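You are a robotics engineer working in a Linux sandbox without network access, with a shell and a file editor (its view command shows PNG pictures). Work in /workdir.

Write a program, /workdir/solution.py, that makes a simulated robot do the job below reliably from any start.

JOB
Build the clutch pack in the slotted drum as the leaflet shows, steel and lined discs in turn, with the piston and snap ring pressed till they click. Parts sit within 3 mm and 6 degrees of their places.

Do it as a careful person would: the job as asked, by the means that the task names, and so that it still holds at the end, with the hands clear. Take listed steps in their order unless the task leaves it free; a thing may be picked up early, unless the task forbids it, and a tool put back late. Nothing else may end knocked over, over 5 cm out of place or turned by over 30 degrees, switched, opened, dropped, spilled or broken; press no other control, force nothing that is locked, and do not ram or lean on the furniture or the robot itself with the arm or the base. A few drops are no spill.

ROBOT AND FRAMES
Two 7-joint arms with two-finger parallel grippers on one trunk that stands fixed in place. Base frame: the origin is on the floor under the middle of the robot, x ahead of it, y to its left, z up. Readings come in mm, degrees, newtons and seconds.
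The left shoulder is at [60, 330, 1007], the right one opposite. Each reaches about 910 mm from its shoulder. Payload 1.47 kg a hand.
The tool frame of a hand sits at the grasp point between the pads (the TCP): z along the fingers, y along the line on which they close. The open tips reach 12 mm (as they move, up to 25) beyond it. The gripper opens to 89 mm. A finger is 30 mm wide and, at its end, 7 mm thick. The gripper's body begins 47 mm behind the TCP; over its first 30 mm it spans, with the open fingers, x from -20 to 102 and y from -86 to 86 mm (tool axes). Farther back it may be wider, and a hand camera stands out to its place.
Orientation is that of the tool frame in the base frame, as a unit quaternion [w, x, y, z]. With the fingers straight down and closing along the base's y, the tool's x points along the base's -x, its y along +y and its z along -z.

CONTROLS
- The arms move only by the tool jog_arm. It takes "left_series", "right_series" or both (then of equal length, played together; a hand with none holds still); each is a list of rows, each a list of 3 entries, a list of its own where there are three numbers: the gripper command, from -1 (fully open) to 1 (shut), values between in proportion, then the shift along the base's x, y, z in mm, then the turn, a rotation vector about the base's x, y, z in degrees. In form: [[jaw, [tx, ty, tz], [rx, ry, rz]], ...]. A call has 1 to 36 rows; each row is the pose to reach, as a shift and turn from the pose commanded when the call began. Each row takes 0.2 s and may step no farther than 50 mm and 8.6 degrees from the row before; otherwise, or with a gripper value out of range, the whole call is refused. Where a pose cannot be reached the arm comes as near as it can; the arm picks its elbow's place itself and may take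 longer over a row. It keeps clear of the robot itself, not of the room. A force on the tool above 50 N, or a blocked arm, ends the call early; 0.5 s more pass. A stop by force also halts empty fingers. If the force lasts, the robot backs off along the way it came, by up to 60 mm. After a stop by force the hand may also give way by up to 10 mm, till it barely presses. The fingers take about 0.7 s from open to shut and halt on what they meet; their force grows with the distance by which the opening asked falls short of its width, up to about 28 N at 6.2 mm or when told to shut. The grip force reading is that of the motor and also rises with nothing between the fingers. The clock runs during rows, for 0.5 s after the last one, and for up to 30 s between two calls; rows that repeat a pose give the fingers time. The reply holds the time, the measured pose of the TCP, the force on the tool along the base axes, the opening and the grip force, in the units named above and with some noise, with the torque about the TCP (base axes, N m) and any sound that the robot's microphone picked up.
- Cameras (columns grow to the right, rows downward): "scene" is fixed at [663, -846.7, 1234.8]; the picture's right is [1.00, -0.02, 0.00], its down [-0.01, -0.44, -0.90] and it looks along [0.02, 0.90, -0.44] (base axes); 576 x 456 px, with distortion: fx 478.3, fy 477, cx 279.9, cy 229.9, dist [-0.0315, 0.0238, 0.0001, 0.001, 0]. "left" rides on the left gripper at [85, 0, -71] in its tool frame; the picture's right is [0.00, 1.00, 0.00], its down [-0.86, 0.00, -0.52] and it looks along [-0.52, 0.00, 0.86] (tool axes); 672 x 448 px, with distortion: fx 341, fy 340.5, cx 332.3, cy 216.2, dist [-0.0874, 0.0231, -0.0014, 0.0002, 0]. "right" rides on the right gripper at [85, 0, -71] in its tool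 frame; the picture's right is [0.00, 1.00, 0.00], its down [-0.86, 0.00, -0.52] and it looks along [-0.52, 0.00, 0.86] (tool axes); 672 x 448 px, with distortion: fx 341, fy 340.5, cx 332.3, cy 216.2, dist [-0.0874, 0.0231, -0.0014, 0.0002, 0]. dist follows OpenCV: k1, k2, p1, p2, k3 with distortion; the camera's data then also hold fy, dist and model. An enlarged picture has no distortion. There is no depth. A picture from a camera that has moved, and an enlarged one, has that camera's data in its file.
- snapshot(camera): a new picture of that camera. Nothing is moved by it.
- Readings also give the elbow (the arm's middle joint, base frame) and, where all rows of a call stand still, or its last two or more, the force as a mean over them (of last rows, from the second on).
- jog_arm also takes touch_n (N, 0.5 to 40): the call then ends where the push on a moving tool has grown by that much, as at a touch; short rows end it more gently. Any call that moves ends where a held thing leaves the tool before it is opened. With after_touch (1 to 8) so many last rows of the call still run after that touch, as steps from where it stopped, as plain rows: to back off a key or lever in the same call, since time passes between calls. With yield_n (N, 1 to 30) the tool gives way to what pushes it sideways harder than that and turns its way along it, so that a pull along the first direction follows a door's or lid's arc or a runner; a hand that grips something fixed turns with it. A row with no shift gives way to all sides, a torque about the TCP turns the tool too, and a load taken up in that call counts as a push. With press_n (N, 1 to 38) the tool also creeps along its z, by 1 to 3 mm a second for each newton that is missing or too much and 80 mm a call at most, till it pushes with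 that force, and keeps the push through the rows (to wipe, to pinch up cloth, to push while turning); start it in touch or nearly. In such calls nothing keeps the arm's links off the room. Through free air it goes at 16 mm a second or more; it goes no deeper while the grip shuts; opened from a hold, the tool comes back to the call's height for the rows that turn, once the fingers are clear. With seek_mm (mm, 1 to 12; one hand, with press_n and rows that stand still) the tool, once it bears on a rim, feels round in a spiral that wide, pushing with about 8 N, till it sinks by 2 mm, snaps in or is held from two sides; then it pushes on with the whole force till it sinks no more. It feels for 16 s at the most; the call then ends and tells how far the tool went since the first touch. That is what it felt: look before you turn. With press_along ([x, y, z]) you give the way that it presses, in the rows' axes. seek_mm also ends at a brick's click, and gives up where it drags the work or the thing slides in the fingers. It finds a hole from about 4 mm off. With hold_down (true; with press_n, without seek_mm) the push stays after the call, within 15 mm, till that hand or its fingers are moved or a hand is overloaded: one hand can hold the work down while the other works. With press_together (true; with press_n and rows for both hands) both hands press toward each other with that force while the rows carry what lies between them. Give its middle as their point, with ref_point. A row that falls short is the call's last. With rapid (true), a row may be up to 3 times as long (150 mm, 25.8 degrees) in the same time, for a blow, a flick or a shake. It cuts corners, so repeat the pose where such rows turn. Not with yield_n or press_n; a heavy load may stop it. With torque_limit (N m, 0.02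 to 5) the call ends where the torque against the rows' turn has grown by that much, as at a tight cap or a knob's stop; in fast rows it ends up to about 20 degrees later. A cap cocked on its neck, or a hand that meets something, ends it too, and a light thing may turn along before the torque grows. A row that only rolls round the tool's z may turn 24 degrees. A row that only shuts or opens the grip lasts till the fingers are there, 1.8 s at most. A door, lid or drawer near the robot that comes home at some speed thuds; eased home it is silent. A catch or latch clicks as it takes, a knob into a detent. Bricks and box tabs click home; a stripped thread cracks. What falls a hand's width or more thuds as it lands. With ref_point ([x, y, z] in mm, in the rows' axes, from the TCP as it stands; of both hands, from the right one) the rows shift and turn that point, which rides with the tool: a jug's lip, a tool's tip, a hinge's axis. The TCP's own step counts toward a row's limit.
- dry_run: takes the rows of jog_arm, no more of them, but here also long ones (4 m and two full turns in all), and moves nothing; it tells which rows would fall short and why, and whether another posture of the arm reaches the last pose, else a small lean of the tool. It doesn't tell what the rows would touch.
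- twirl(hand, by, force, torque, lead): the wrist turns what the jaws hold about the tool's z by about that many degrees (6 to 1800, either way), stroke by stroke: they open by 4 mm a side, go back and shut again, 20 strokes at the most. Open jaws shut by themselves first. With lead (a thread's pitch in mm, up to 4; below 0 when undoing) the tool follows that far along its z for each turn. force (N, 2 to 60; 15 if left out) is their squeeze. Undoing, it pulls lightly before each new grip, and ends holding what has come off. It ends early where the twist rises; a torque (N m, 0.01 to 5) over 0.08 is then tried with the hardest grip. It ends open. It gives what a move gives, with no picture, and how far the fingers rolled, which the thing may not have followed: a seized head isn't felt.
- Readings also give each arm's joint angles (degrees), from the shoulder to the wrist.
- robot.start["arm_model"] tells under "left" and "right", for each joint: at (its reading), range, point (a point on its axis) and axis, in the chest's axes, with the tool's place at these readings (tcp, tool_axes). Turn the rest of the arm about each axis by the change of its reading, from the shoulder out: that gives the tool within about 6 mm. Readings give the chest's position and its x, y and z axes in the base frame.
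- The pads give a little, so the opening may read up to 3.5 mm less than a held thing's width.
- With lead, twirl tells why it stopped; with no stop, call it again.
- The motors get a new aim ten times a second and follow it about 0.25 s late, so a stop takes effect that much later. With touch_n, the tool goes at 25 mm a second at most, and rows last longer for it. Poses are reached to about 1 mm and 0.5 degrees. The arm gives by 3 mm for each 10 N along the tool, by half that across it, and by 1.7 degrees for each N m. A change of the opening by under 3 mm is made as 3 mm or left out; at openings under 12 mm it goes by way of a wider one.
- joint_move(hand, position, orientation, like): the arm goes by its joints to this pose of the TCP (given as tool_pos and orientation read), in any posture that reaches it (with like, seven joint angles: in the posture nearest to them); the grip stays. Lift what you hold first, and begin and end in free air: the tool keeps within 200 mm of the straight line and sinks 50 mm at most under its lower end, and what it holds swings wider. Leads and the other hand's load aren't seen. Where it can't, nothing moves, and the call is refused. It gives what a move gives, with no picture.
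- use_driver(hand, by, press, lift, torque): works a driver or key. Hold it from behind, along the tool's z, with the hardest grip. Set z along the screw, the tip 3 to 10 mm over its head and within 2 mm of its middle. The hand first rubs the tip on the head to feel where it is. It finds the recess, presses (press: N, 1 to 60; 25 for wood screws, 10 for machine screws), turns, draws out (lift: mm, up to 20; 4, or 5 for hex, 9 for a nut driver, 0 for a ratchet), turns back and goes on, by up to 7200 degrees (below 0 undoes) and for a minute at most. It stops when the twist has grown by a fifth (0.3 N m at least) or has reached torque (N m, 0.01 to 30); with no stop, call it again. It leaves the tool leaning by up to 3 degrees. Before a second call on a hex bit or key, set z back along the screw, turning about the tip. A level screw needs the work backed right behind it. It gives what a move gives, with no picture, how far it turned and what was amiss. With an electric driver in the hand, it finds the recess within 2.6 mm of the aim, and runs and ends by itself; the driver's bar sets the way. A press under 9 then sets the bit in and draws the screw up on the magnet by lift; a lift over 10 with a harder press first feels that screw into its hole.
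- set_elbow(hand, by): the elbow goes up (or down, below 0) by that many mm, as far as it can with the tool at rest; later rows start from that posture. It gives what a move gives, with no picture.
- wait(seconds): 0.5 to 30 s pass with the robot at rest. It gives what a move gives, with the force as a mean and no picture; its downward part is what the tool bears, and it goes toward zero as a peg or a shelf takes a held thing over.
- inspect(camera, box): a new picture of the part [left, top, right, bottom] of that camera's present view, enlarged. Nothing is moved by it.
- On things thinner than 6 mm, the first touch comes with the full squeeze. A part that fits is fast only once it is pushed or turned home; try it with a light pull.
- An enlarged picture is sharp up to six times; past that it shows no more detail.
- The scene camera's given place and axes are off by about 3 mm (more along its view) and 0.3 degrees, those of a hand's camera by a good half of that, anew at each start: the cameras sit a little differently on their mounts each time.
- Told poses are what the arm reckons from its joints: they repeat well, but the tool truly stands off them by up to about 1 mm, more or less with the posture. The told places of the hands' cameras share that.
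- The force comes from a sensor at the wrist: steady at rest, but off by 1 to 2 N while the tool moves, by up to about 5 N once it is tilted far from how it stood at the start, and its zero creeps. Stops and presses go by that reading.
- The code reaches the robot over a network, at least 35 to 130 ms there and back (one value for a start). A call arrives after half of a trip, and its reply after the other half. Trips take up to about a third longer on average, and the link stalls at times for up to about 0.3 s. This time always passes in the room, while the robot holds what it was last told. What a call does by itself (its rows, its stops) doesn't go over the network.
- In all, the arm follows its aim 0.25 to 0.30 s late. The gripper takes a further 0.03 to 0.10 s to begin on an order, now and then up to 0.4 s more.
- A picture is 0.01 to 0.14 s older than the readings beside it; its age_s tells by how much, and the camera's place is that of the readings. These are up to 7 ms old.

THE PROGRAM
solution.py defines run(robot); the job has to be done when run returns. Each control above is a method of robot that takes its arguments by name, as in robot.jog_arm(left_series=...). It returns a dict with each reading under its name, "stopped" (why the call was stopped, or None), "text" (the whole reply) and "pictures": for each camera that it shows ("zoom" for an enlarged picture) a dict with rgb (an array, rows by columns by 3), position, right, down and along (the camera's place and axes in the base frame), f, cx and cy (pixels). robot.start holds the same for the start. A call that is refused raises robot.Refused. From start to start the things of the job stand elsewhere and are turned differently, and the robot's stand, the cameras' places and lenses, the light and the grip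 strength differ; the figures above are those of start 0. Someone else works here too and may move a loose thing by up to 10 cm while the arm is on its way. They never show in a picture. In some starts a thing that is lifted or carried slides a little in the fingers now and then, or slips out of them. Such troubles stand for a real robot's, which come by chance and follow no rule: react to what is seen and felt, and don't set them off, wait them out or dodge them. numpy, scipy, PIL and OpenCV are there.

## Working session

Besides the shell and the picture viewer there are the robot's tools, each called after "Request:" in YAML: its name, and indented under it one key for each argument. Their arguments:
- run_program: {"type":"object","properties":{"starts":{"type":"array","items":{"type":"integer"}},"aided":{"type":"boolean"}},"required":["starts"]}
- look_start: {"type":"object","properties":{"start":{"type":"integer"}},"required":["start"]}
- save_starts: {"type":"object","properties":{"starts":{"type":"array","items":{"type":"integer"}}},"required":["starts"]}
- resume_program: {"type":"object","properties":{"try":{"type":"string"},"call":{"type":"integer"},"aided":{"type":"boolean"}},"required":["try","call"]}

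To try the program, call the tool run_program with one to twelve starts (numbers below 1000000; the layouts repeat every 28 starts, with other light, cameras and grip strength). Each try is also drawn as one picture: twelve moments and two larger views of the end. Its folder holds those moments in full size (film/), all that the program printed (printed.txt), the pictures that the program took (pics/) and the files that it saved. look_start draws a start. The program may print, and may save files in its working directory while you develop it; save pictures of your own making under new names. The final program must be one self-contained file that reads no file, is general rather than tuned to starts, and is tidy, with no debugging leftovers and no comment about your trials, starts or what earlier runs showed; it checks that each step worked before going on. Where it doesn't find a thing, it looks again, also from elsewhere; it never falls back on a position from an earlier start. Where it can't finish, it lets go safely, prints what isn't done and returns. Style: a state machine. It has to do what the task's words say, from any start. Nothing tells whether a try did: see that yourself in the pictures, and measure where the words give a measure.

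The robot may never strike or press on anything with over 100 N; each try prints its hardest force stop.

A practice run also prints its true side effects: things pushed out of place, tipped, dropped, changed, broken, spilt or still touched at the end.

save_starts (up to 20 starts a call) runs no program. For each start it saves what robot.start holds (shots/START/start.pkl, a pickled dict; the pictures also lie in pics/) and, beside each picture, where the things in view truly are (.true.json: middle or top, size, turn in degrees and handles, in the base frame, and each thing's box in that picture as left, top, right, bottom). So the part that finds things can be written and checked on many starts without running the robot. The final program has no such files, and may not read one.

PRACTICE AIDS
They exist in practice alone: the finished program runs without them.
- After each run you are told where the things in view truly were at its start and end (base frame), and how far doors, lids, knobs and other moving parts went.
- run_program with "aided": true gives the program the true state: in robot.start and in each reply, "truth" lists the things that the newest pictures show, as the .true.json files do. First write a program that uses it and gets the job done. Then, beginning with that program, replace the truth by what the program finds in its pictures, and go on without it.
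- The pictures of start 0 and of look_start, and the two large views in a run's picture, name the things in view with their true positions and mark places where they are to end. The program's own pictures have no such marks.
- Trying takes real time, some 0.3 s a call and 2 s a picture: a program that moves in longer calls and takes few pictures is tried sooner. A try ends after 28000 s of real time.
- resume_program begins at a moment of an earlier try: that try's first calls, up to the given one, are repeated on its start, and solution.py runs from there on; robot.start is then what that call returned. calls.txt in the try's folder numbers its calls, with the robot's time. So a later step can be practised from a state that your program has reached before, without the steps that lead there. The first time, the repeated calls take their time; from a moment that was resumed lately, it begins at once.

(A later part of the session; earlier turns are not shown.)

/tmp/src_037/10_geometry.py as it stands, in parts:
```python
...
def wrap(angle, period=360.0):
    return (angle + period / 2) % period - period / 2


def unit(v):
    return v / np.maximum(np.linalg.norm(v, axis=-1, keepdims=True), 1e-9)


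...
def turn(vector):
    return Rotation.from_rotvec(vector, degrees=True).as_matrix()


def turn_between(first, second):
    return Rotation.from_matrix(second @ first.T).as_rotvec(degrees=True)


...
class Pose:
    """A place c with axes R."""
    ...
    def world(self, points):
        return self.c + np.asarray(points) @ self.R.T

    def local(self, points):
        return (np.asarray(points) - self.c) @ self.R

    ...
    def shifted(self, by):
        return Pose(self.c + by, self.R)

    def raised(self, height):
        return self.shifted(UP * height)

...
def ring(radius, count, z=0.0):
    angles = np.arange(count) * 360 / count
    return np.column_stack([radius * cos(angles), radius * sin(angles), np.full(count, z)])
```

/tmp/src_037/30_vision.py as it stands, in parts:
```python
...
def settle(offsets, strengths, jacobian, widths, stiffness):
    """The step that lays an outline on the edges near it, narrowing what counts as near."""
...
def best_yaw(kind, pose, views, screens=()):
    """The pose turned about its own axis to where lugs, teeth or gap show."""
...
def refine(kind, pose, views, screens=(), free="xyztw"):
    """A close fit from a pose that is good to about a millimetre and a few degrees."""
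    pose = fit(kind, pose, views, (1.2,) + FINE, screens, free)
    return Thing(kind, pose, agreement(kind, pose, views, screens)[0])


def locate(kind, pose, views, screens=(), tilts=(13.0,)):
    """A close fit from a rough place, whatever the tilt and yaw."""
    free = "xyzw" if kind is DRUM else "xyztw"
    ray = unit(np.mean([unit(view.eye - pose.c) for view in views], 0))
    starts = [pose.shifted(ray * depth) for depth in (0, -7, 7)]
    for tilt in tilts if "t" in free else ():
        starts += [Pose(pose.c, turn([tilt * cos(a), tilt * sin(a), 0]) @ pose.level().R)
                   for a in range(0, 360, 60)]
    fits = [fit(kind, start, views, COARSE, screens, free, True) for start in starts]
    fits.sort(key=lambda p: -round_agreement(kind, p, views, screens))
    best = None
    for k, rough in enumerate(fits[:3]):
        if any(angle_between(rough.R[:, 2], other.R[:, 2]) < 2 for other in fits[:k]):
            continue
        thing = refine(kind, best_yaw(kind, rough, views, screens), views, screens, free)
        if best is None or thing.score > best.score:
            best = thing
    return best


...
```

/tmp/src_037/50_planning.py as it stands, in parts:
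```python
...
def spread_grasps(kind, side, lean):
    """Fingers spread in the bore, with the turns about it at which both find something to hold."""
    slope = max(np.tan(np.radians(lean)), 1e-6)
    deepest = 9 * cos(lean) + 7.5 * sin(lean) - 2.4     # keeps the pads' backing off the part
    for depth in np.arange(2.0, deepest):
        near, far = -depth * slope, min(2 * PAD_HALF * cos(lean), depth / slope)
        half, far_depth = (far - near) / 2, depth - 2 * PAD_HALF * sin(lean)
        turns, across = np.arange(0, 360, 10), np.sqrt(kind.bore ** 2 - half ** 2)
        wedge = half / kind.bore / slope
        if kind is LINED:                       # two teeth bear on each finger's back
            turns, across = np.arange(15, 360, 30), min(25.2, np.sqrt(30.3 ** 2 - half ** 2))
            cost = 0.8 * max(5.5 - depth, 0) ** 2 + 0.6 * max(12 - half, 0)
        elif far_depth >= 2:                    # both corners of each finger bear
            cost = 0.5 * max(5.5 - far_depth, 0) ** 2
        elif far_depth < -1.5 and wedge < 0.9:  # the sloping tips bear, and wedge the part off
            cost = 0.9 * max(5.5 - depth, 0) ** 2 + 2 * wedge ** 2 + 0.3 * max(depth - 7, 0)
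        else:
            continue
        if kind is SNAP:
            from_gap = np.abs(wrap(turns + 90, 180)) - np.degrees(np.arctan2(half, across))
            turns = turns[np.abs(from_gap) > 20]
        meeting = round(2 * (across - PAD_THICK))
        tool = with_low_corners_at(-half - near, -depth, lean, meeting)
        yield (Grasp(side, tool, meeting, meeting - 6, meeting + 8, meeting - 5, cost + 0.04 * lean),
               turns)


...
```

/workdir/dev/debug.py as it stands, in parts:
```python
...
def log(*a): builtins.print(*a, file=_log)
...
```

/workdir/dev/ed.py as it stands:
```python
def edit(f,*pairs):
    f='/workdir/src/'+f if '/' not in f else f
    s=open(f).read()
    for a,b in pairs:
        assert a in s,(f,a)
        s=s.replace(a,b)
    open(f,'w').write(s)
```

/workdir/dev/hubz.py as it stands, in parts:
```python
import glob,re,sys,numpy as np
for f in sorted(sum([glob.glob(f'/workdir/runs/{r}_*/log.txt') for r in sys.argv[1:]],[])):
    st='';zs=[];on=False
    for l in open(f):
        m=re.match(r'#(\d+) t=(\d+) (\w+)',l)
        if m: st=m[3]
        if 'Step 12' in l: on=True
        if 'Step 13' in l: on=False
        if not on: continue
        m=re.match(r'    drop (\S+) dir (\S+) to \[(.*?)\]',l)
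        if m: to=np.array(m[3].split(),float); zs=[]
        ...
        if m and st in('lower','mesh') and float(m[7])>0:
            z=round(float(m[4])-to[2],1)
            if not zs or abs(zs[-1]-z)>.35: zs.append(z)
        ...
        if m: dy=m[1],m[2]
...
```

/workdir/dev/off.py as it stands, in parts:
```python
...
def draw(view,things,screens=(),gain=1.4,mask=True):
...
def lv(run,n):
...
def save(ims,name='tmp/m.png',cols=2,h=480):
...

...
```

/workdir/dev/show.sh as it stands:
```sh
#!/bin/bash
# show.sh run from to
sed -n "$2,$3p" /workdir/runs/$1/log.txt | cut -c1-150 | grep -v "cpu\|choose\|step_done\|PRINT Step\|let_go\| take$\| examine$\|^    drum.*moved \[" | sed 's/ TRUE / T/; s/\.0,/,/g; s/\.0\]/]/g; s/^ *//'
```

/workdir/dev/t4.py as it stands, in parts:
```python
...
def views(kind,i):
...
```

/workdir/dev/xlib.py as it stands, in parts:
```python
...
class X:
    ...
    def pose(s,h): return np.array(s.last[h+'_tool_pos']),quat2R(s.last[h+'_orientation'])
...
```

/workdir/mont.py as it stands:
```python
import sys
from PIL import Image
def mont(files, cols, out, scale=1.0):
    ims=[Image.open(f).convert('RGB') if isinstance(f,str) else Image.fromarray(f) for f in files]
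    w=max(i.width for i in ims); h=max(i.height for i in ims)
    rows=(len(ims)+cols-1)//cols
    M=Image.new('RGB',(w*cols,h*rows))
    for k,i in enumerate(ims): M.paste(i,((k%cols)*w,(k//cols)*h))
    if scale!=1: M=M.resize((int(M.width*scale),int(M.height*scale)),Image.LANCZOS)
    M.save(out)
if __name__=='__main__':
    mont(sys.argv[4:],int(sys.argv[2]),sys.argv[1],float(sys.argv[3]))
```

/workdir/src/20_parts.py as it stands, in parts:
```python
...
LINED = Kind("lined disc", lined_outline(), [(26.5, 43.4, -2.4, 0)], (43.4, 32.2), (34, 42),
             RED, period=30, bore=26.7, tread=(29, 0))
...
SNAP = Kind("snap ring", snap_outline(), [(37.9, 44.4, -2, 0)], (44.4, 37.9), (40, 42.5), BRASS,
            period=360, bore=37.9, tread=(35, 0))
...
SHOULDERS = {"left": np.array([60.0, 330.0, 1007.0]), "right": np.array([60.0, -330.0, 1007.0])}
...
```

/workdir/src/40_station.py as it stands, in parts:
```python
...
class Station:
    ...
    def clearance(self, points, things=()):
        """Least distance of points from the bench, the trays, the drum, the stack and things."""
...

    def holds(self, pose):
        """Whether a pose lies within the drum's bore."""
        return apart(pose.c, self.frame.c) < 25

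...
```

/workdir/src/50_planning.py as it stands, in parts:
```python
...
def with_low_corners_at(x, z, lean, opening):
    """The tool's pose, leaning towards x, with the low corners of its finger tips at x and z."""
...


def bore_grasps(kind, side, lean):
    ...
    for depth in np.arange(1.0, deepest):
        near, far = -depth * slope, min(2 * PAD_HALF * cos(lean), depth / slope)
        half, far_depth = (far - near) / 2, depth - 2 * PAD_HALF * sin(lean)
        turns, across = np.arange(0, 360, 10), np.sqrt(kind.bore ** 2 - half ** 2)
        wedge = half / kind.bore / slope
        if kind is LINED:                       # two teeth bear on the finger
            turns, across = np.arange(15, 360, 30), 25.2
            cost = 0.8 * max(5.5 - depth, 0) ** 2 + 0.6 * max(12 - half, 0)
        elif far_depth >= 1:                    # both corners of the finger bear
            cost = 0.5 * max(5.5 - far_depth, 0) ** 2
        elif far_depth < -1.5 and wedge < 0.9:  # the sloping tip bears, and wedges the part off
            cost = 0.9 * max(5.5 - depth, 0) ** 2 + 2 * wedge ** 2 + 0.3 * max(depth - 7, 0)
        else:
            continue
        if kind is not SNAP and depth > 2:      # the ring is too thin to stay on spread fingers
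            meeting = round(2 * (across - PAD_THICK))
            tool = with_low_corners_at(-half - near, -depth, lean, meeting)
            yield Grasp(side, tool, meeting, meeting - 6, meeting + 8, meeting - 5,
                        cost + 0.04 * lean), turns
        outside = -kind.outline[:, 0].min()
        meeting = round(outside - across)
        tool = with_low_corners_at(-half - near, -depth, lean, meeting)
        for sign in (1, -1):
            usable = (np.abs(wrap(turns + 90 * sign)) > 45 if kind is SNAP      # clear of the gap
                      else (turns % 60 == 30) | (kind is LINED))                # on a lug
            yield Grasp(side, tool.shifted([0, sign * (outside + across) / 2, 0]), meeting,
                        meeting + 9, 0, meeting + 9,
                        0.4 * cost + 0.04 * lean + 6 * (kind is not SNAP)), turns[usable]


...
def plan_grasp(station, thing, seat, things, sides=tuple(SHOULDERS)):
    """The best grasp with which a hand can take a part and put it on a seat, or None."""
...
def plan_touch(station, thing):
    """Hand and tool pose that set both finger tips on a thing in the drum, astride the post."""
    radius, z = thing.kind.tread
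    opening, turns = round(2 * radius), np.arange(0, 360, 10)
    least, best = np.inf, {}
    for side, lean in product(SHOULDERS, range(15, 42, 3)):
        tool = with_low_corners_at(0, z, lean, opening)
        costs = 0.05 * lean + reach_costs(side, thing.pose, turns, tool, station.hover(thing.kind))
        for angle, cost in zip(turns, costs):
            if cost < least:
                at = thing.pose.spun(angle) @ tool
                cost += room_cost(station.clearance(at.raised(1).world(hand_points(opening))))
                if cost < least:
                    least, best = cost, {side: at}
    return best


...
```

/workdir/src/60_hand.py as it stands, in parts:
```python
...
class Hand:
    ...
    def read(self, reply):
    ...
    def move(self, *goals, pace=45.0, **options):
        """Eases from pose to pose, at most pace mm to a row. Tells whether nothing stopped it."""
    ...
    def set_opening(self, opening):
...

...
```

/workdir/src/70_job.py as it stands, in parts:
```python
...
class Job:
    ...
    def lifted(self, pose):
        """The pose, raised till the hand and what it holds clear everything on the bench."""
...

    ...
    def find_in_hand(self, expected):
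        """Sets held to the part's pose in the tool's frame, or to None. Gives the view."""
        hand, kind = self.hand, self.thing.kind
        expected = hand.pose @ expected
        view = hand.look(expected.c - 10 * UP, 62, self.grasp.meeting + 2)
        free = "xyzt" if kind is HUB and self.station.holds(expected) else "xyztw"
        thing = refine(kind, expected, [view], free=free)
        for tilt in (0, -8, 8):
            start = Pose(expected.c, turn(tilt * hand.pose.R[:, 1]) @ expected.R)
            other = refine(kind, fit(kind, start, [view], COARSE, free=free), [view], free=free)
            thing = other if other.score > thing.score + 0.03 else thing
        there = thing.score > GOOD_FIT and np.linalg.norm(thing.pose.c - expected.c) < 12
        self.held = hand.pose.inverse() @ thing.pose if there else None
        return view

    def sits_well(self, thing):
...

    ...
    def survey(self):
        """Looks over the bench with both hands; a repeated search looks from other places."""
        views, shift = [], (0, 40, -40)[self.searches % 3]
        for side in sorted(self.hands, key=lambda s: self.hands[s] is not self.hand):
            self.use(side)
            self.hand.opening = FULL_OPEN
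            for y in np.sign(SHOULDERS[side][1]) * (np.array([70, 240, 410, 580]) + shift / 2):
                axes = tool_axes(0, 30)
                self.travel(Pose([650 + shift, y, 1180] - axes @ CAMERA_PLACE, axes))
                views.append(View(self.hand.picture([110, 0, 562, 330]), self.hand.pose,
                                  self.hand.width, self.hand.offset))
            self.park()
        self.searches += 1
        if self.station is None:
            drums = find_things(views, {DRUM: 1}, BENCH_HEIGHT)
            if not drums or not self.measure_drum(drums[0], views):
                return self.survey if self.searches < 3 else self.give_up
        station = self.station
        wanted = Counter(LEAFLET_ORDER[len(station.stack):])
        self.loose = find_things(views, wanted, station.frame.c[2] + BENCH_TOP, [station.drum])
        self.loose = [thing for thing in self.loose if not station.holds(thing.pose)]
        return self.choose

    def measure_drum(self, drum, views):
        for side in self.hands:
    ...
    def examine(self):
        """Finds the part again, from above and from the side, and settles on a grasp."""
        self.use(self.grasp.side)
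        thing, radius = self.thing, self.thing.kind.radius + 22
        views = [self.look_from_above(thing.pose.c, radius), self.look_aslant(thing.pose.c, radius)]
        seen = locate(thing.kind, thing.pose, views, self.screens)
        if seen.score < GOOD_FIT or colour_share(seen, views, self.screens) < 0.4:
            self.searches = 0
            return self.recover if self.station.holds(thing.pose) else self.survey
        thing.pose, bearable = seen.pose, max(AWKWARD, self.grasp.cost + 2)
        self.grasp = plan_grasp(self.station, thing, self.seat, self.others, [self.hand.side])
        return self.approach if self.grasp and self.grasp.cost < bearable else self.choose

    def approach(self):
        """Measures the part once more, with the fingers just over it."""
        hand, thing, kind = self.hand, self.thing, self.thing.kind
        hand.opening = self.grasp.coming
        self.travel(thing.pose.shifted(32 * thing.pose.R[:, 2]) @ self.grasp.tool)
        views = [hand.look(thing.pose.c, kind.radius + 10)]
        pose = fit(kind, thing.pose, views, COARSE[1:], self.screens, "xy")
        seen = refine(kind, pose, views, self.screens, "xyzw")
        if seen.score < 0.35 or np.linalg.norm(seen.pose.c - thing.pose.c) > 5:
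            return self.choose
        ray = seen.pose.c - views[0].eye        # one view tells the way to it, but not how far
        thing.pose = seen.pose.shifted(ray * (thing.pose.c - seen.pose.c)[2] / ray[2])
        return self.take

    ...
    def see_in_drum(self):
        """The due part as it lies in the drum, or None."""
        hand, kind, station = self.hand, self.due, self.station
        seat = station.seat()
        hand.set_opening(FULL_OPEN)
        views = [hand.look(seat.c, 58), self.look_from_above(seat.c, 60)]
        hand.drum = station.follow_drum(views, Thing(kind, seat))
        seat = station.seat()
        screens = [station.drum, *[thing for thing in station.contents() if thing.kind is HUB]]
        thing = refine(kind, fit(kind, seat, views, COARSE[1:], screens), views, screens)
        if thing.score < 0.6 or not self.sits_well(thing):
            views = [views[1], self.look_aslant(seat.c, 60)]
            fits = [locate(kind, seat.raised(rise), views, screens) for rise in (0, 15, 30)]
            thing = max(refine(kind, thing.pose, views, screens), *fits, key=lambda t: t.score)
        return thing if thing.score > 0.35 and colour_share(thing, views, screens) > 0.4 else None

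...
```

Request:
resume_program:
  try: "037_start1020"
  call: 151
  aided: true

```text
start 1020: the program ran to its end; ended at 889 s after 509 calls; force stops 0; side effects: none; picture: runs/038_start1020/film.png
truly, at the start (base frame, mm): return spring pack middle [593.0, -28.0, 766.0], turned -94.0 degrees; needle thrust race middle [590.0, -92.0, 764.0], turned -90.0 degrees; lugged steel disc middle [620.0, 100.0, 763.0], turned -57.0 degrees; lined disc middle [619.0, -199.0, 773.0], turned -84.0 degrees; lugged steel disc middle [755.0, 100.0, 763.0], turned -65.0 degrees; lined disc middle [752.0, -189.0, 763.0], turned -93.0 degrees; lugged steel disc middle [618.0, 238.0, 763.0], turned -41.0 degrees; lined disc middle [617.0, -328.0, 763.0], turned -87.0 degrees; lugged steel disc middle [755.0, 230.0, 763.0], turned -62.0 degrees; lined disc middle [754.0, -311.0, 763.0], turned -92.0 degrees; thick backing disc middle [604.0, 367.0, 764.0], turned -54.0 degrees; splined hub middle [571.0, -213.0, 775.0], turned -83.0 degrees; apply piston middle [590.0, 246.0, 773.0], turned -65.0 degrees; snap ring middle [673.0, -444.0, 760.0], turned -85.0 degrees; slotted drum middle [745.0, -50.0, 791.0], turned -90.0 degrees
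truly, at the end (base frame, mm): return spring pack middle [745.0, -50.0, 789.0], turned -94.0 degrees; lugged steel disc middle [745.0, -50.0, 803.0], turned -90.0 degrees; lined disc middle [745.0, -50.0, 815.0], turned -92.0 degrees; lugged steel disc middle [745.0, -50.0, 798.0], turned -90.0 degrees; lined disc middle [745.0, -50.0, 801.0], turned -90.0 degrees; lugged steel disc middle [745.0, -51.0, 813.0], turned -91.0 degrees; lined disc middle [745.0, -50.0, 810.0], turned -60.0 degrees; lugged steel disc middle [745.0, -50.0, 808.0], turned -90.0 degrees; lined disc middle [745.0, -50.0, 805.0], turned -90.0 degrees; thick backing disc middle [745.0, -50.0, 818.0], turned -91.0 degrees; splined hub middle [745.0, -50.0, 814.0], turned -61.0 degrees; apply piston middle [745.0, -50.0, 788.0], turned -85.0 degrees; snap ring middle [745.0, -50.0, 822.0], turned -91.0 degrees
```

Request:
resume_program:
  try: "037_start39"
  call: 627
  aided: true

```text
start 39: the program ran to its end; ended at 926 s after 58 calls; force stops 0; side effects: none; picture: runs/039_start39/film.png
truly, at the start (base frame, mm): return spring pack middle [593.0, -19.0, 766.0], turned -88.0 degrees; needle thrust race middle [588.0, -87.0, 764.0], turned -88.0 degrees; lugged steel disc middle [620.0, 100.0, 763.0], turned -57.0 degrees; lined disc middle [627.0, -215.0, 763.0], turned -84.0 degrees; lugged steel disc middle [755.0, 97.0, 763.0], turned -67.0 degrees; lined disc middle [752.0, -199.0, 763.0], turned -88.0 degrees; lugged steel disc middle [620.0, 230.0, 763.0], turned -54.0 degrees; lined disc middle [619.0, -329.0, 763.0], turned -86.0 degrees; lugged steel disc middle [755.0, 230.0, 763.0], turned -62.0 degrees; lined disc middle [752.0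, -326.0, 763.0], turned -94.0 degrees; thick backing disc middle [707.0, 368.0, 762.0], turned -54.0 degrees; splined hub middle [808.0, -395.0, 770.0], turned 118.0 degrees; apply piston middle [720.0, 171.0, 773.0], turned 169.0 degrees; snap ring middle [612.0, -437.0, 762.0], turned -92.0 degrees; slotted drum middle [745.0, -50.0, 791.0], turned -90.0 degrees
truly, at the end (base frame, mm): return spring pack middle [745.0, -51.0, 789.0], turned -89.0 degrees; lugged steel disc middle [745.0, -51.0, 803.0], turned -91.0 degrees; lined disc middle [745.0, -50.0, 805.0], turned -62.0 degrees; lugged steel disc middle [745.0, -51.0, 798.0], turned -91.0 degrees; lined disc middle [745.0, -50.0, 801.0], turned -93.0 degrees; lugged steel disc middle [745.0, -50.0, 813.0], turned -92.0 degrees; lined disc middle [745.0, -50.0, 815.0], turned -62.0 degrees; lugged steel disc middle [745.0, -50.0, 808.0], turned -92.0 degrees; lined disc middle [745.0, -50.0, 810.0], turned -92.0 degrees; thick backing disc middle [745.0, -50.0, 818.0], turned -92.0 degrees; splined hub middle [745.0, -50.0, 814.0], turned 149.0 degrees; apply piston middle [745.0, -50.0, 788.0], turned 144.0 degrees; snap ring middle [745.0, -50.0, 822.0], turned -83.0 degrees
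```

Request:
resume_program:
  try: "037_start38"
  call: 714
  aided: true

```text
start 38: the program ran to its end; ended at 1311 s after 154 calls; force stops 0; side effects: none; picture: runs/040_start38/film.png
truly, at the start (base frame, mm): return spring pack middle [597.0, -16.0, 766.0], turned -93.0 degrees; needle thrust race middle [588.0, -88.0, 764.0], turned -89.0 degrees; lugged steel disc middle [620.0, 100.0, 763.0], turned -57.0 degrees; lined disc middle [616.0, -215.0, 763.0], turned -91.0 degrees; lugged steel disc middle [768.0, 84.0, 762.0], turned -67.0 degrees; lined disc middle [751.0, -196.0, 763.0], turned -92.0 degrees; lugged steel disc middle [620.0, 230.0, 763.0], turned -54.0 degrees; lined disc middle [617.0, -325.0, 763.0], turned -85.0 degrees; lugged steel disc middle [755.0, 230.0, 763.0], turned -62.0 degrees; lined disc middle [761.0, -332.0, 763.0], turned -101.0 degrees; thick backing disc middle [599.0, 362.0, 764.0], turned -60.0 degrees; splined hub middle [688.0, -343.0, 770.0], turned -36.0 degrees; apply piston middle [786.0, 315.0, 772.0], turned 91.0 degrees; snap ring middle [628.0, -476.0, 762.0], turned -90.0 degrees; slotted drum middle [745.0, -50.0, 791.0], turned -90.0 degrees
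truly, at the end (base frame, mm): return spring pack middle [744.0, -50.0, 789.0], turned -98.0 degrees; lugged steel disc middle [744.0, -50.0, 803.0], turned -97.0 degrees; lined disc middle [744.0, -51.0, 805.0], turned -102.0 degrees; lugged steel disc middle [745.0, -51.0, 798.0], turned -97.0 degrees; lined disc middle [744.0, -51.0, 801.0], turned -102.0 degrees; lugged steel disc middle [745.0, -50.0, 813.0], turned -97.0 degrees; lined disc middle [744.0, -51.0, 815.0], turned -72.0 degrees; lugged steel disc middle [744.0, -50.0, 808.0], turned -97.0 degrees; lined disc middle [744.0, -51.0, 810.0], turned -102.0 degrees; thick backing disc middle [745.0, -50.0, 818.0], turned -97.0 degrees; splined hub middle [744.0, -51.0, 814.0], turned -11.0 degrees; apply piston middle [744.0, -50.0, 788.0], turned 56.0 degrees; snap ring middle [745.0, -50.0, 822.0], turned -97.0 degrees
```

```bash
cd /workdir && bash dev/show.sh 038_start1020 1 30; echo; bash dev/show.sh 039_start39 1 45; echo; grep -v "^   #" runs/040_start38/log.txt | cut -c1-150 | head -50; python3 dev/sum.py 038; python3 dev/hubz.py 038
```

```text
#151 t=0 nudge
#153 r touch_n 752.3 -44.0 824.6 F 0.4 0.2 -0.2 w 37.4 g 0.0 
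#154 r touch_n 753.0 -47.4 820.1 F 0.4 0.4 1.4 w 37.4 g 0.6 
#155 t=279 recover
#156 t=280 check
#157 r 693.3 -71.5 856.9 F 0.3 0.3 0.0 w 88.6 g 0.0 
seen spring [745.6 -50.  792.7] t1.2 y0.0 s0.71 [ 0.3  0.3 -1.4] T[745, -50, 789] t0 y-94 err [ 0.5 -0.1 -0.8]
thrust [590.1 -92.6 766.9] t0.3 y-15.0 s0.51 T[590, -92, 764] t0 y-90 err [ 0.1 -0.6  0.9] r lean 9 depth 7 w34 cost 5.6 dir 85
#166 t=290 approach
close thru [0.9 0.9 0. ] -0.0  [1.  0.3 0.9]
#170 r touch_n 590.5 -95.6 786.3 F 0.2 0.3 -0.3 w 42.1 g 0.1 
#171 r 590.4 -95.4 786.4 F 0.4 0.2 0.0 w 33.5 g 28.0 
held [ 1.7 -0.9 -2.8] [-3.5 -1.1  0.4] s0.65 tilt 3.4 yaw -14.8 T[592, -92, 792] t0 y-90 err [ 0.4 -1.5 -1.4]
#173 t=300 carry
held [ 0.9 -0.6 -2.2] [-0.7 -0.1  0.6] s0.63 tilt 2.9 yaw -74.6 T[745, -49, 846] t3 y-150 err [ 0.2  0.2 -1.2]
drop 4.0 dir 24 to [741.9 -50.9 823.7]
#175 t=304 lower
#186 r 741.6 -51.1 847.3 F -0.6 -0.2 1.3 w 33.5 g 28.0 
#187 r 741.5 -51.2 847.1 F 0.2 -0.3 -0.4 w 33.5 g 27.8 
#189 r 741.3 -51.1 843.1 F 0.7 0.5 -0.4 w 33.5 g 27.9 
#194 r 741.6 -51.2 833.6 F 0.1 0.0 -0.7 w 33.5 g 27.6 

snap r [ 612.8 -436.6  763.7] t8.8 y-91.4 s0.78 T[612, -437, 762] t9 y-92 err [0.9 0.3 0.7] r lean 21 depth 5 w7 band cost 4.2 dir 62
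#631 t=852 approach
close snap [-0.6 -0.7  0. ] -0.0  [ 0.3 -0.4  0.7]
#635 r touch_n 643.6 -456.2 793.9 F -0.2 0.4 0.1 w 15.6 g 0.1 
#636 r 643.6 -456.1 793.8 F -0.3 0.3 0.1 w 6.8 g 27.4 
held [ 4.2 -2.  -0.7] [ 0.  -0.  -0.2] s0.73 tilt 8.6 yaw -91.5 T[609, -442, 790] t9 y-84 err [ 1.1 -0.   0.8]
#638 t=863 carry
held [ 5.1 -2.4 -0.8] [ 0.2  0.5 -0.2] s0.81 tilt 0.8 yaw -91.4 T[744, -50, 844] t1 y-84 err [ 0.1 -0.7  1.4]
drop 10.0 dir 59 to [782.1 -66.9 856.6]
#640 t=870 lower
#642 r touch_n 782.1 -66.9 857.2 F -0.3 0.7 -0.6 w 6.8 g 27.6 
#644 r 782.4 -66.9 856.3 F -0.1 0.7 -0.6 w 16.0 g 0.1 
#645 t=876 check
#646 r 781.9 -67.1 871.6 F -0.3 0.5 -0.5 w 88.7 g 0.1 
seen snap r [745.1 -50.4 825.6] t0.4 y-90.7 s0.75 [-0.2 -0.2  3.2] T[745, -50, 823] t0 y-83 err [ 0.1 -0.4  1.6]
#649 t=880 press
#651 r touch_n 722.7 -88.9 856.6 F -0.3 0.5 1.3 w 0.0 g 21.7 
#653 l touch_n 764.3 -11.5 857.0 F 0.2 0.0 0.5 w 0.0 g 21.9 
#654 r 722.6 -89.2 855.5 F -0.1 0.6 1.2 w 0.0 g 21.9 
#655 l 764.5 -11.4 856.2 F -0.1 -0.2 0.1 w 0.0 g 22.3 
#656 r 723.1 -89.2 854.8 F 0.1 0.6 1.3 w 0.0 g 21.6 
#657 l 764.4 -11.0 855.0 F 0.4 -0.2 0.2 w 0.0 g 22.3 
#660 r 722.8 -89.1 853.7 F -0.3 0.7 1.4 w 0.0 g 22.0 
#661 l 764.5 -11.2 853.8 F 0.5 -0.1 1.1 w 0.0 g 23.1 
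#662 r 722.8 -89.1 853.8 F -0.2 0.7 1.3 w 0.0 g 21.7 
#664 r 722.9 -88.9 852.1 F -0.7 0.7 4.1 w 0.0 g 21.3 
#665 l 764.4 -11.2 853.5 F 0.5 -0.3 2.4 w 0.0 g 23.1 
#666 l 764.4 -11.2 853.3 F 0.1 0.1 3.1 w 0.0 g 22.8 
#667 l 764.5 -11.2 853.0 F -0.2 0.4 4.2 w 0.0 g 22.6 
#668 r 723.1 -88.8 851.9 F -1.0 0.4 5.1 w 0.0 g 21.7 
#669 r 723.2 -88.8 851.7 F -1.7 0.1 6.0 w 0.0 g 21.8 
#670 l 764.8 -11.2 852.8 F -0.3 0.5 5.0 w 0.0 g 23.1 
#671 l 764.8 -11.2 852.6 F -1.0 1.5 7.0 w 0.0 g 23.0 
#672 r 723.4 -88.8 851.6 F -2.6 -0.2 7.5 w 0.0 g 21.8 
#673 r 723.2 -89.2 851.4 F -1.1 -0.4 9.1 w 0.0 g 21.1 
#674 l 764.8 -11.3 852.5 F -1.2 1.5 8.0 w 0.0 g 22.5 
#675 r 723.2 -89.2 851.3 F -2.6 -0.2 10.1 w 0.0 g 21.9 
#676 l 764.7 -11.2 852.4 F -1.0 1.2 9.3 w 0.0 g 23.2 
#677 l 764.7 -11.2 852.3 F -1.6 1.4 10.1 w 0.0 g 23.0 

#714 t=0 survey
    snap[-93,-402,-72]t1s0.74
#732 t=967 choose
    cpu 26
#732 t=967 survey
    snap[-93,-402,-72]t2s0.72
#750 t=1022 choose
    cpu 27
#750 t=1022 survey
    snap[-93,-401,-72]t0s0.76
#768 t=1077 choose
    cpu 27
#768 t=1077 survey
    snap[-93,-401,-71]t2s0.72
#786 t=1133 choose
    cpu 20
#786 t=1133 examine
    snap r [ 650.5 -452.3  755.9] t1.1 y-94.2 s0.72 TRUE [651.0, -451.0, 755.0] t0 y-94 err [-0.5 -1.3 -0.1] r lean 0 depth 1 w10 band cost 6.3 dir -5
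#790 t=1158 approach
    close snap [-0.2 -0.3  0. ] -0.3  [-0.7 -1.7 -0.1]
#792 t=1162 take
#799 t=1171 choose
    cpu 22
#799 t=1171 examine
    snap r [ 650.4 -452.1  755.9] t1.2 y-94.5 s0.72 TRUE [651.0, -451.0, 755.0] t0 y-94 err [-0.6 -1.2 -0.1] r lean 0 depth 1 w10 band cost 7.4 dir 45
#803 t=1198 approach
    close snap [1.2 0.9 0. ] 0.5  [ 0.6 -0.3 -0.1]
#805 t=1203 take
#812 t=1211 choose
    cpu 23
#812 t=1211 examine
    snap r [ 652.1 -450.9  755.8] t1.3 y-98.0 s0.72 TRUE [653.0, -449.0, 755.0] t0 y-98 err [-0.9 -1.9 -0.2] r lean 18 depth 1 w7 band cost 12.1 dir 4
#816 t=1240 approach
    close snap [0.7 0.8 0. ] 0.4  [-0.2 -1.1 -0.2]
#818 t=1244 take
    held [0.7 0.2 1.6] [-0.3  1.1  0.1] s0.66 tilt 0.9 yaw -97.6 TRUE [652.0, -450.0, 782.0] t0 y-98 err [ 0.9 -0.9 -0.2]
#823 t=1250 carry
    held [0.7 0.1 2. ] [0.2 1.3 0.1] s0.81 tilt 0.6 yaw -94.0 TRUE [743.0, -51.0, 841.0] t1 y-94 err [ 1.8 -0.4  0.9]
    drum [745.2 -50.6 826.3] y-96.4 moved [0.2 1.  0. ] s0.71 n192 TRUE [744.0, -50.0, 791.0] t0 y-96 e
    drop 10.0 dir 44 to [777.5 -75.5 857. ]
#825 t=1257 lower
#827 t=1260 let_go
#829 t=1262 check
    drum [745.  -51.5 826.3] y-96.5 moved [-0.2 -1.  -0. ] s0.60 n592 TRUE [744.0, -50.0, 791.0] t0 y-96 e
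    seen snap r [744.5 -52.2 824.6] t2.6 y-96.2 s0.64 [-0.5 -0.7  3.2] TRUE [744.0, -50.0, 823.0] t0 y-96 err [ 0.5 -2.1  0.6]
#833 t=1266 press
    pressed step_done
#866 t=1311 step_done
PRINT Step 14: the snap ring is in.
#866 t=1311 choose
038_start1020 steps 14 recover#155 off:thrust9/7#168[2,-1,-3,-4,-1,0] aside:hub mesh14s off:snap24/5#606[0,-2,1,-2,0,-4]
038_start1020 [np.float64(18.3), np.float64(17.8), np.float64(0.4)] end 0.5 seen -0.2  0.1  0.   814.0] t0 y-61 ('-90.0', '-90')
```

```bash
cd /workdir && awk '/^#792/{f=1} /^#823/{f=0} f' runs/040_start38/log.txt | grep "^   #" | cut -c1-190; cat > /tmp/t.py <<'E'
exec(open('/workdir/dev/off.py').read())
ims=[]
for run,n in (('040_start38',792),('039_start39',638),('039_start39',640),('039_start39',649)):
    v=lv(run,n); ims.append(draw(v,[]))
save(ims,h=380)
E
python3 /tmp/t.py
```

```text
   #794 r touch_n 618.5 -475.5 779.5 F -0.2 -0.3 2.3 w 18.7 g 0.0 
   #795 r 619.4 -475.8 780.7 F -0.2 0.2 4.5 w 0.0 g 22.1 
   #796 r 618.0 -475.4 790.0 F 0.4 0.0 -0.2 w 0.0 g 22.5 {'stopped': 'in row 3 (right hand): the held thing left the tool; the commanded pose is now the measured one'}
   #798 r 618.4 -475.1 782.2 F 1.6 -0.3 -0.3 w 18.7 g 0.2 
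   #807 r touch_n 681.0 -478.3 779.4 F -0.8 0.2 2.7 w 18.3 g 0.6 
   #808 r 681.4 -478.6 780.4 F 0.9 0.2 4.0 w 0.0 g 21.8 
   #809 r 680.3 -477.8 789.2 F 0.3 0.4 -0.5 w 0.0 g 23.0 {'stopped': 'in row 3 (right hand): the held thing left the tool; the commanded pose is now the measured one'}
   #811 r 680.5 -477.7 781.4 F 0.0 -0.1 -0.2 w 18.7 g 0.0 
   #820 r touch_n 685.1 -476.3 782.3 F -0.7 0.3 2.1 w 15.6 g 0.7 
   #821 r 685.4 -475.9 782.1 F -0.6 0.7 3.0 w 6.6 g 27.1 
```

View /workdir/tmp/m.png

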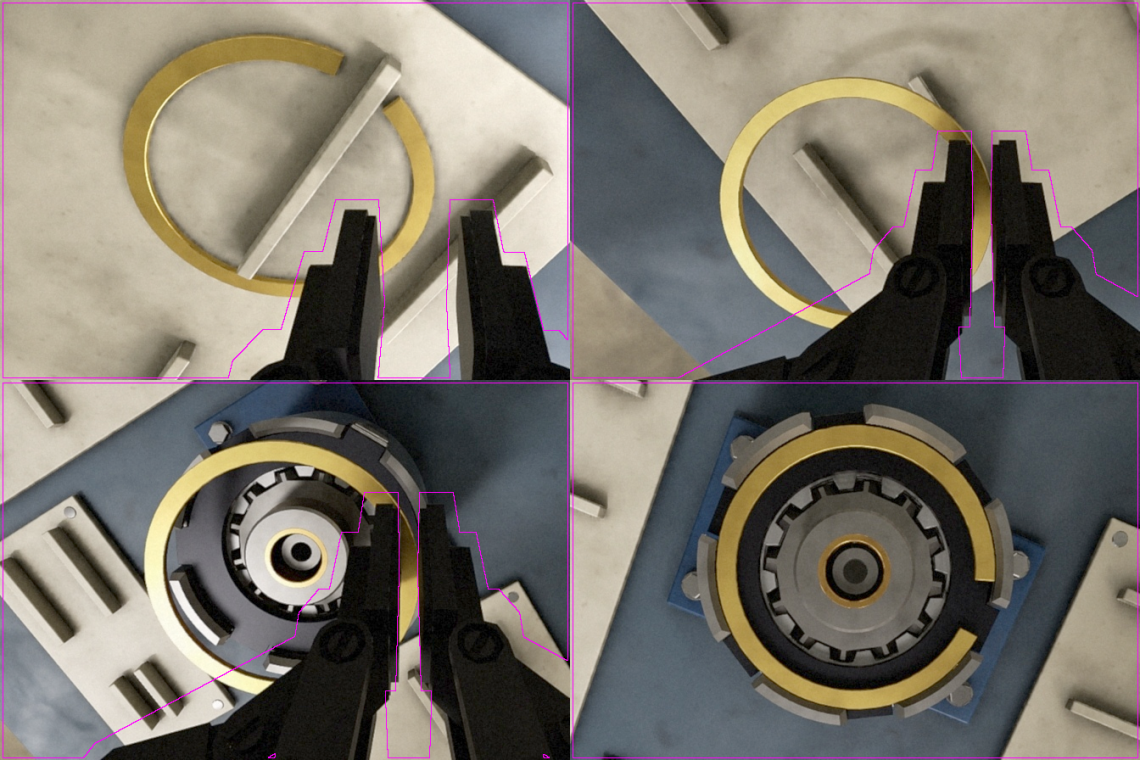

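```bash
cd /workdir && cat > /tmp/e2.py <<'E'
import sys; sys.path.insert(0,'/workdir/dev')
from ed import edit
edit('50_planning.py',
("elif far_depth >= 1: ","elif far_depth >= 2: "),
('''            usable = (np.abs(wrap(turns + 90 * sign)) > 45 if kind is SNAP      # clear of the gap
                      else (turns % 60 == 30) | (kind is LINED))                # on a lug
''','''            usable = (np.abs(wrap(sign * turns - 50)) < 75 if kind is SNAP  # the gap stays in view
                      else (turns % 60 == 30) | (kind is LINED))            # on a lug
'''),
('''    least, best = np.inf, {}
    for side, lean in product(SHOULDERS, range(15, 42, 3)):
        tool = with_low_corners_at(0, z, lean, opening)
''','''    if thing.kind is SNAP:
        turns = turns[np.abs(wrap(turns + 90, 180)) > 25]       # clear of the gap
    least, best = np.inf, {}
    for side, lean in product(SHOULDERS, range(15, 42, 3)):
        tool = with_low_corners_at(0, z, lean, opening)
'''))
edit('30_vision.py',
('''def locate(kind''','''def reorient(thing, views, screens=()):
    """The same thing, also tried at other yaws."""
    turned = refine(thing.kind, best_yaw(thing.kind, thing.pose, views, screens), views, screens)
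    return max(thing, turned, key=lambda t: t.score)


def locate(kind'''))
edit('40_station.py',
('''    def holds(self, pose):''','''    def settle(self, thing):
        """Lifts a thing that was measured a little too low out of what it lies on."""
        under = thing.pose.world(ring(0.9 * thing.kind.radius, 36, -thing.kind.height))
        thing.pose = thing.pose.raised(np.clip(-self.clearance(under), 0, 3))

    def holds(self, pose):'''))
edit('70_job.py',
('''        there = thing.score''','''        if kind.bore and self.grasp.holding == 0:       # a pinched band turns in the fingers
            thing = reorient(thing, [view])
        there = thing.score'''),
('''        if thing.score < 0.6 or not self.sits_well(thing):''','''        if kind.bore:
            thing = reorient(thing, views, screens)
        if thing.score < 0.6 or not self.sits_well(thing):'''),
('''        ray = seen.pose.c - views[0].eye        # one view tells the way to it, but not how far
        thing.pose = seen.pose.shifted(ray * (thing.pose.c - seen.pose.c)[2] / ray[2])
''','''        ray = unit(seen.pose.c - views[0].eye)      # one view tells the way to it, not how far
        thing.pose = seen.pose.shifted(ray * ((thing.pose.c - seen.pose.c) @ ray))
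'''),
('''        self.loose = [thing for thing in self.loose if not station.holds(thing.pose)]
''','''        self.loose = [thing for thing in self.loose if not station.holds(thing.pose)]
        for thing in self.loose:
            station.settle(thing)
'''),
('''        self.grasp = plan_grasp(self.station, thing, self.seat, self.others, [self.hand.side])
''','''        if not self.station.holds(thing.pose):
            self.station.settle(thing)
        self.grasp = plan_grasp(self.station, thing, self.seat, self.others, [self.hand.side])
'''))
E
python3 /tmp/e2.py; cat > dev/chaos.py <<'E'

_travel = Job.travel
_rng = {}
def _chaos(self, goal):
    if self.held is not None and self.release is not None:
        if not _rng:
            _rng['r'] = r = np.random.default_rng(int(abs(self.hands['left'].robot.start['left_tool_pos'][0] * 100)))
            _rng['steps'] = set(r.choice(14, 3, replace=False).tolist())
        step = len(self.station.stack)
        if step in _rng['steps'] and self.station.holds(self.seat):
            _rng['steps'].remove(step); share = _rng['r'].uniform(0, 1.15)
            a, b = self.lifted(self.hand.aim), self.lifted(goal); share = min(share, 1)
            self.hand.move(a, Pose(a.c + share * (b.c - a.c), turn(share * turn_between(a.R, b.R)) @ a.R), pace=28)
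            log(f'    CHAOS {self.thing.kind.name[:5]} {share:.2f}', self.station.frame.local((self.hand.pose @ self.held).c))
            self.hand.set_opening(self.grasp.leaving); self.hand.set_opening(self.grasp.holding)
    return _travel(self, goal)
Job.travel = _chaos
E
sed -i "s/        if 'thud' in l: .*/        if 'CHAOS' in l: out.append('CHAOS:'+l.split()[1]+l.split()[-4 if '[ ' not in l else 2]+f'#{n}')/" dev/sum.py
python3 - <<'E'
import sys; sys.path.insert(0,'/workdir/dev')
from ed import edit
edit('/workdir/dev/sum.py',("l.split()[1]+l.split()[-4 if '[ ' not in l else 2]","l.split()[1]+re.search(r' (\\d\\.\\d\\d) ',l)[1]"))
edit('/workdir/dev/hubz.py',("round(float(m[4])-to[2],1)","round(float(m[4])-float(to[2]),1)"))
E
bash dev/build.sh
```

```text
1654 /workdir/solution.py
```

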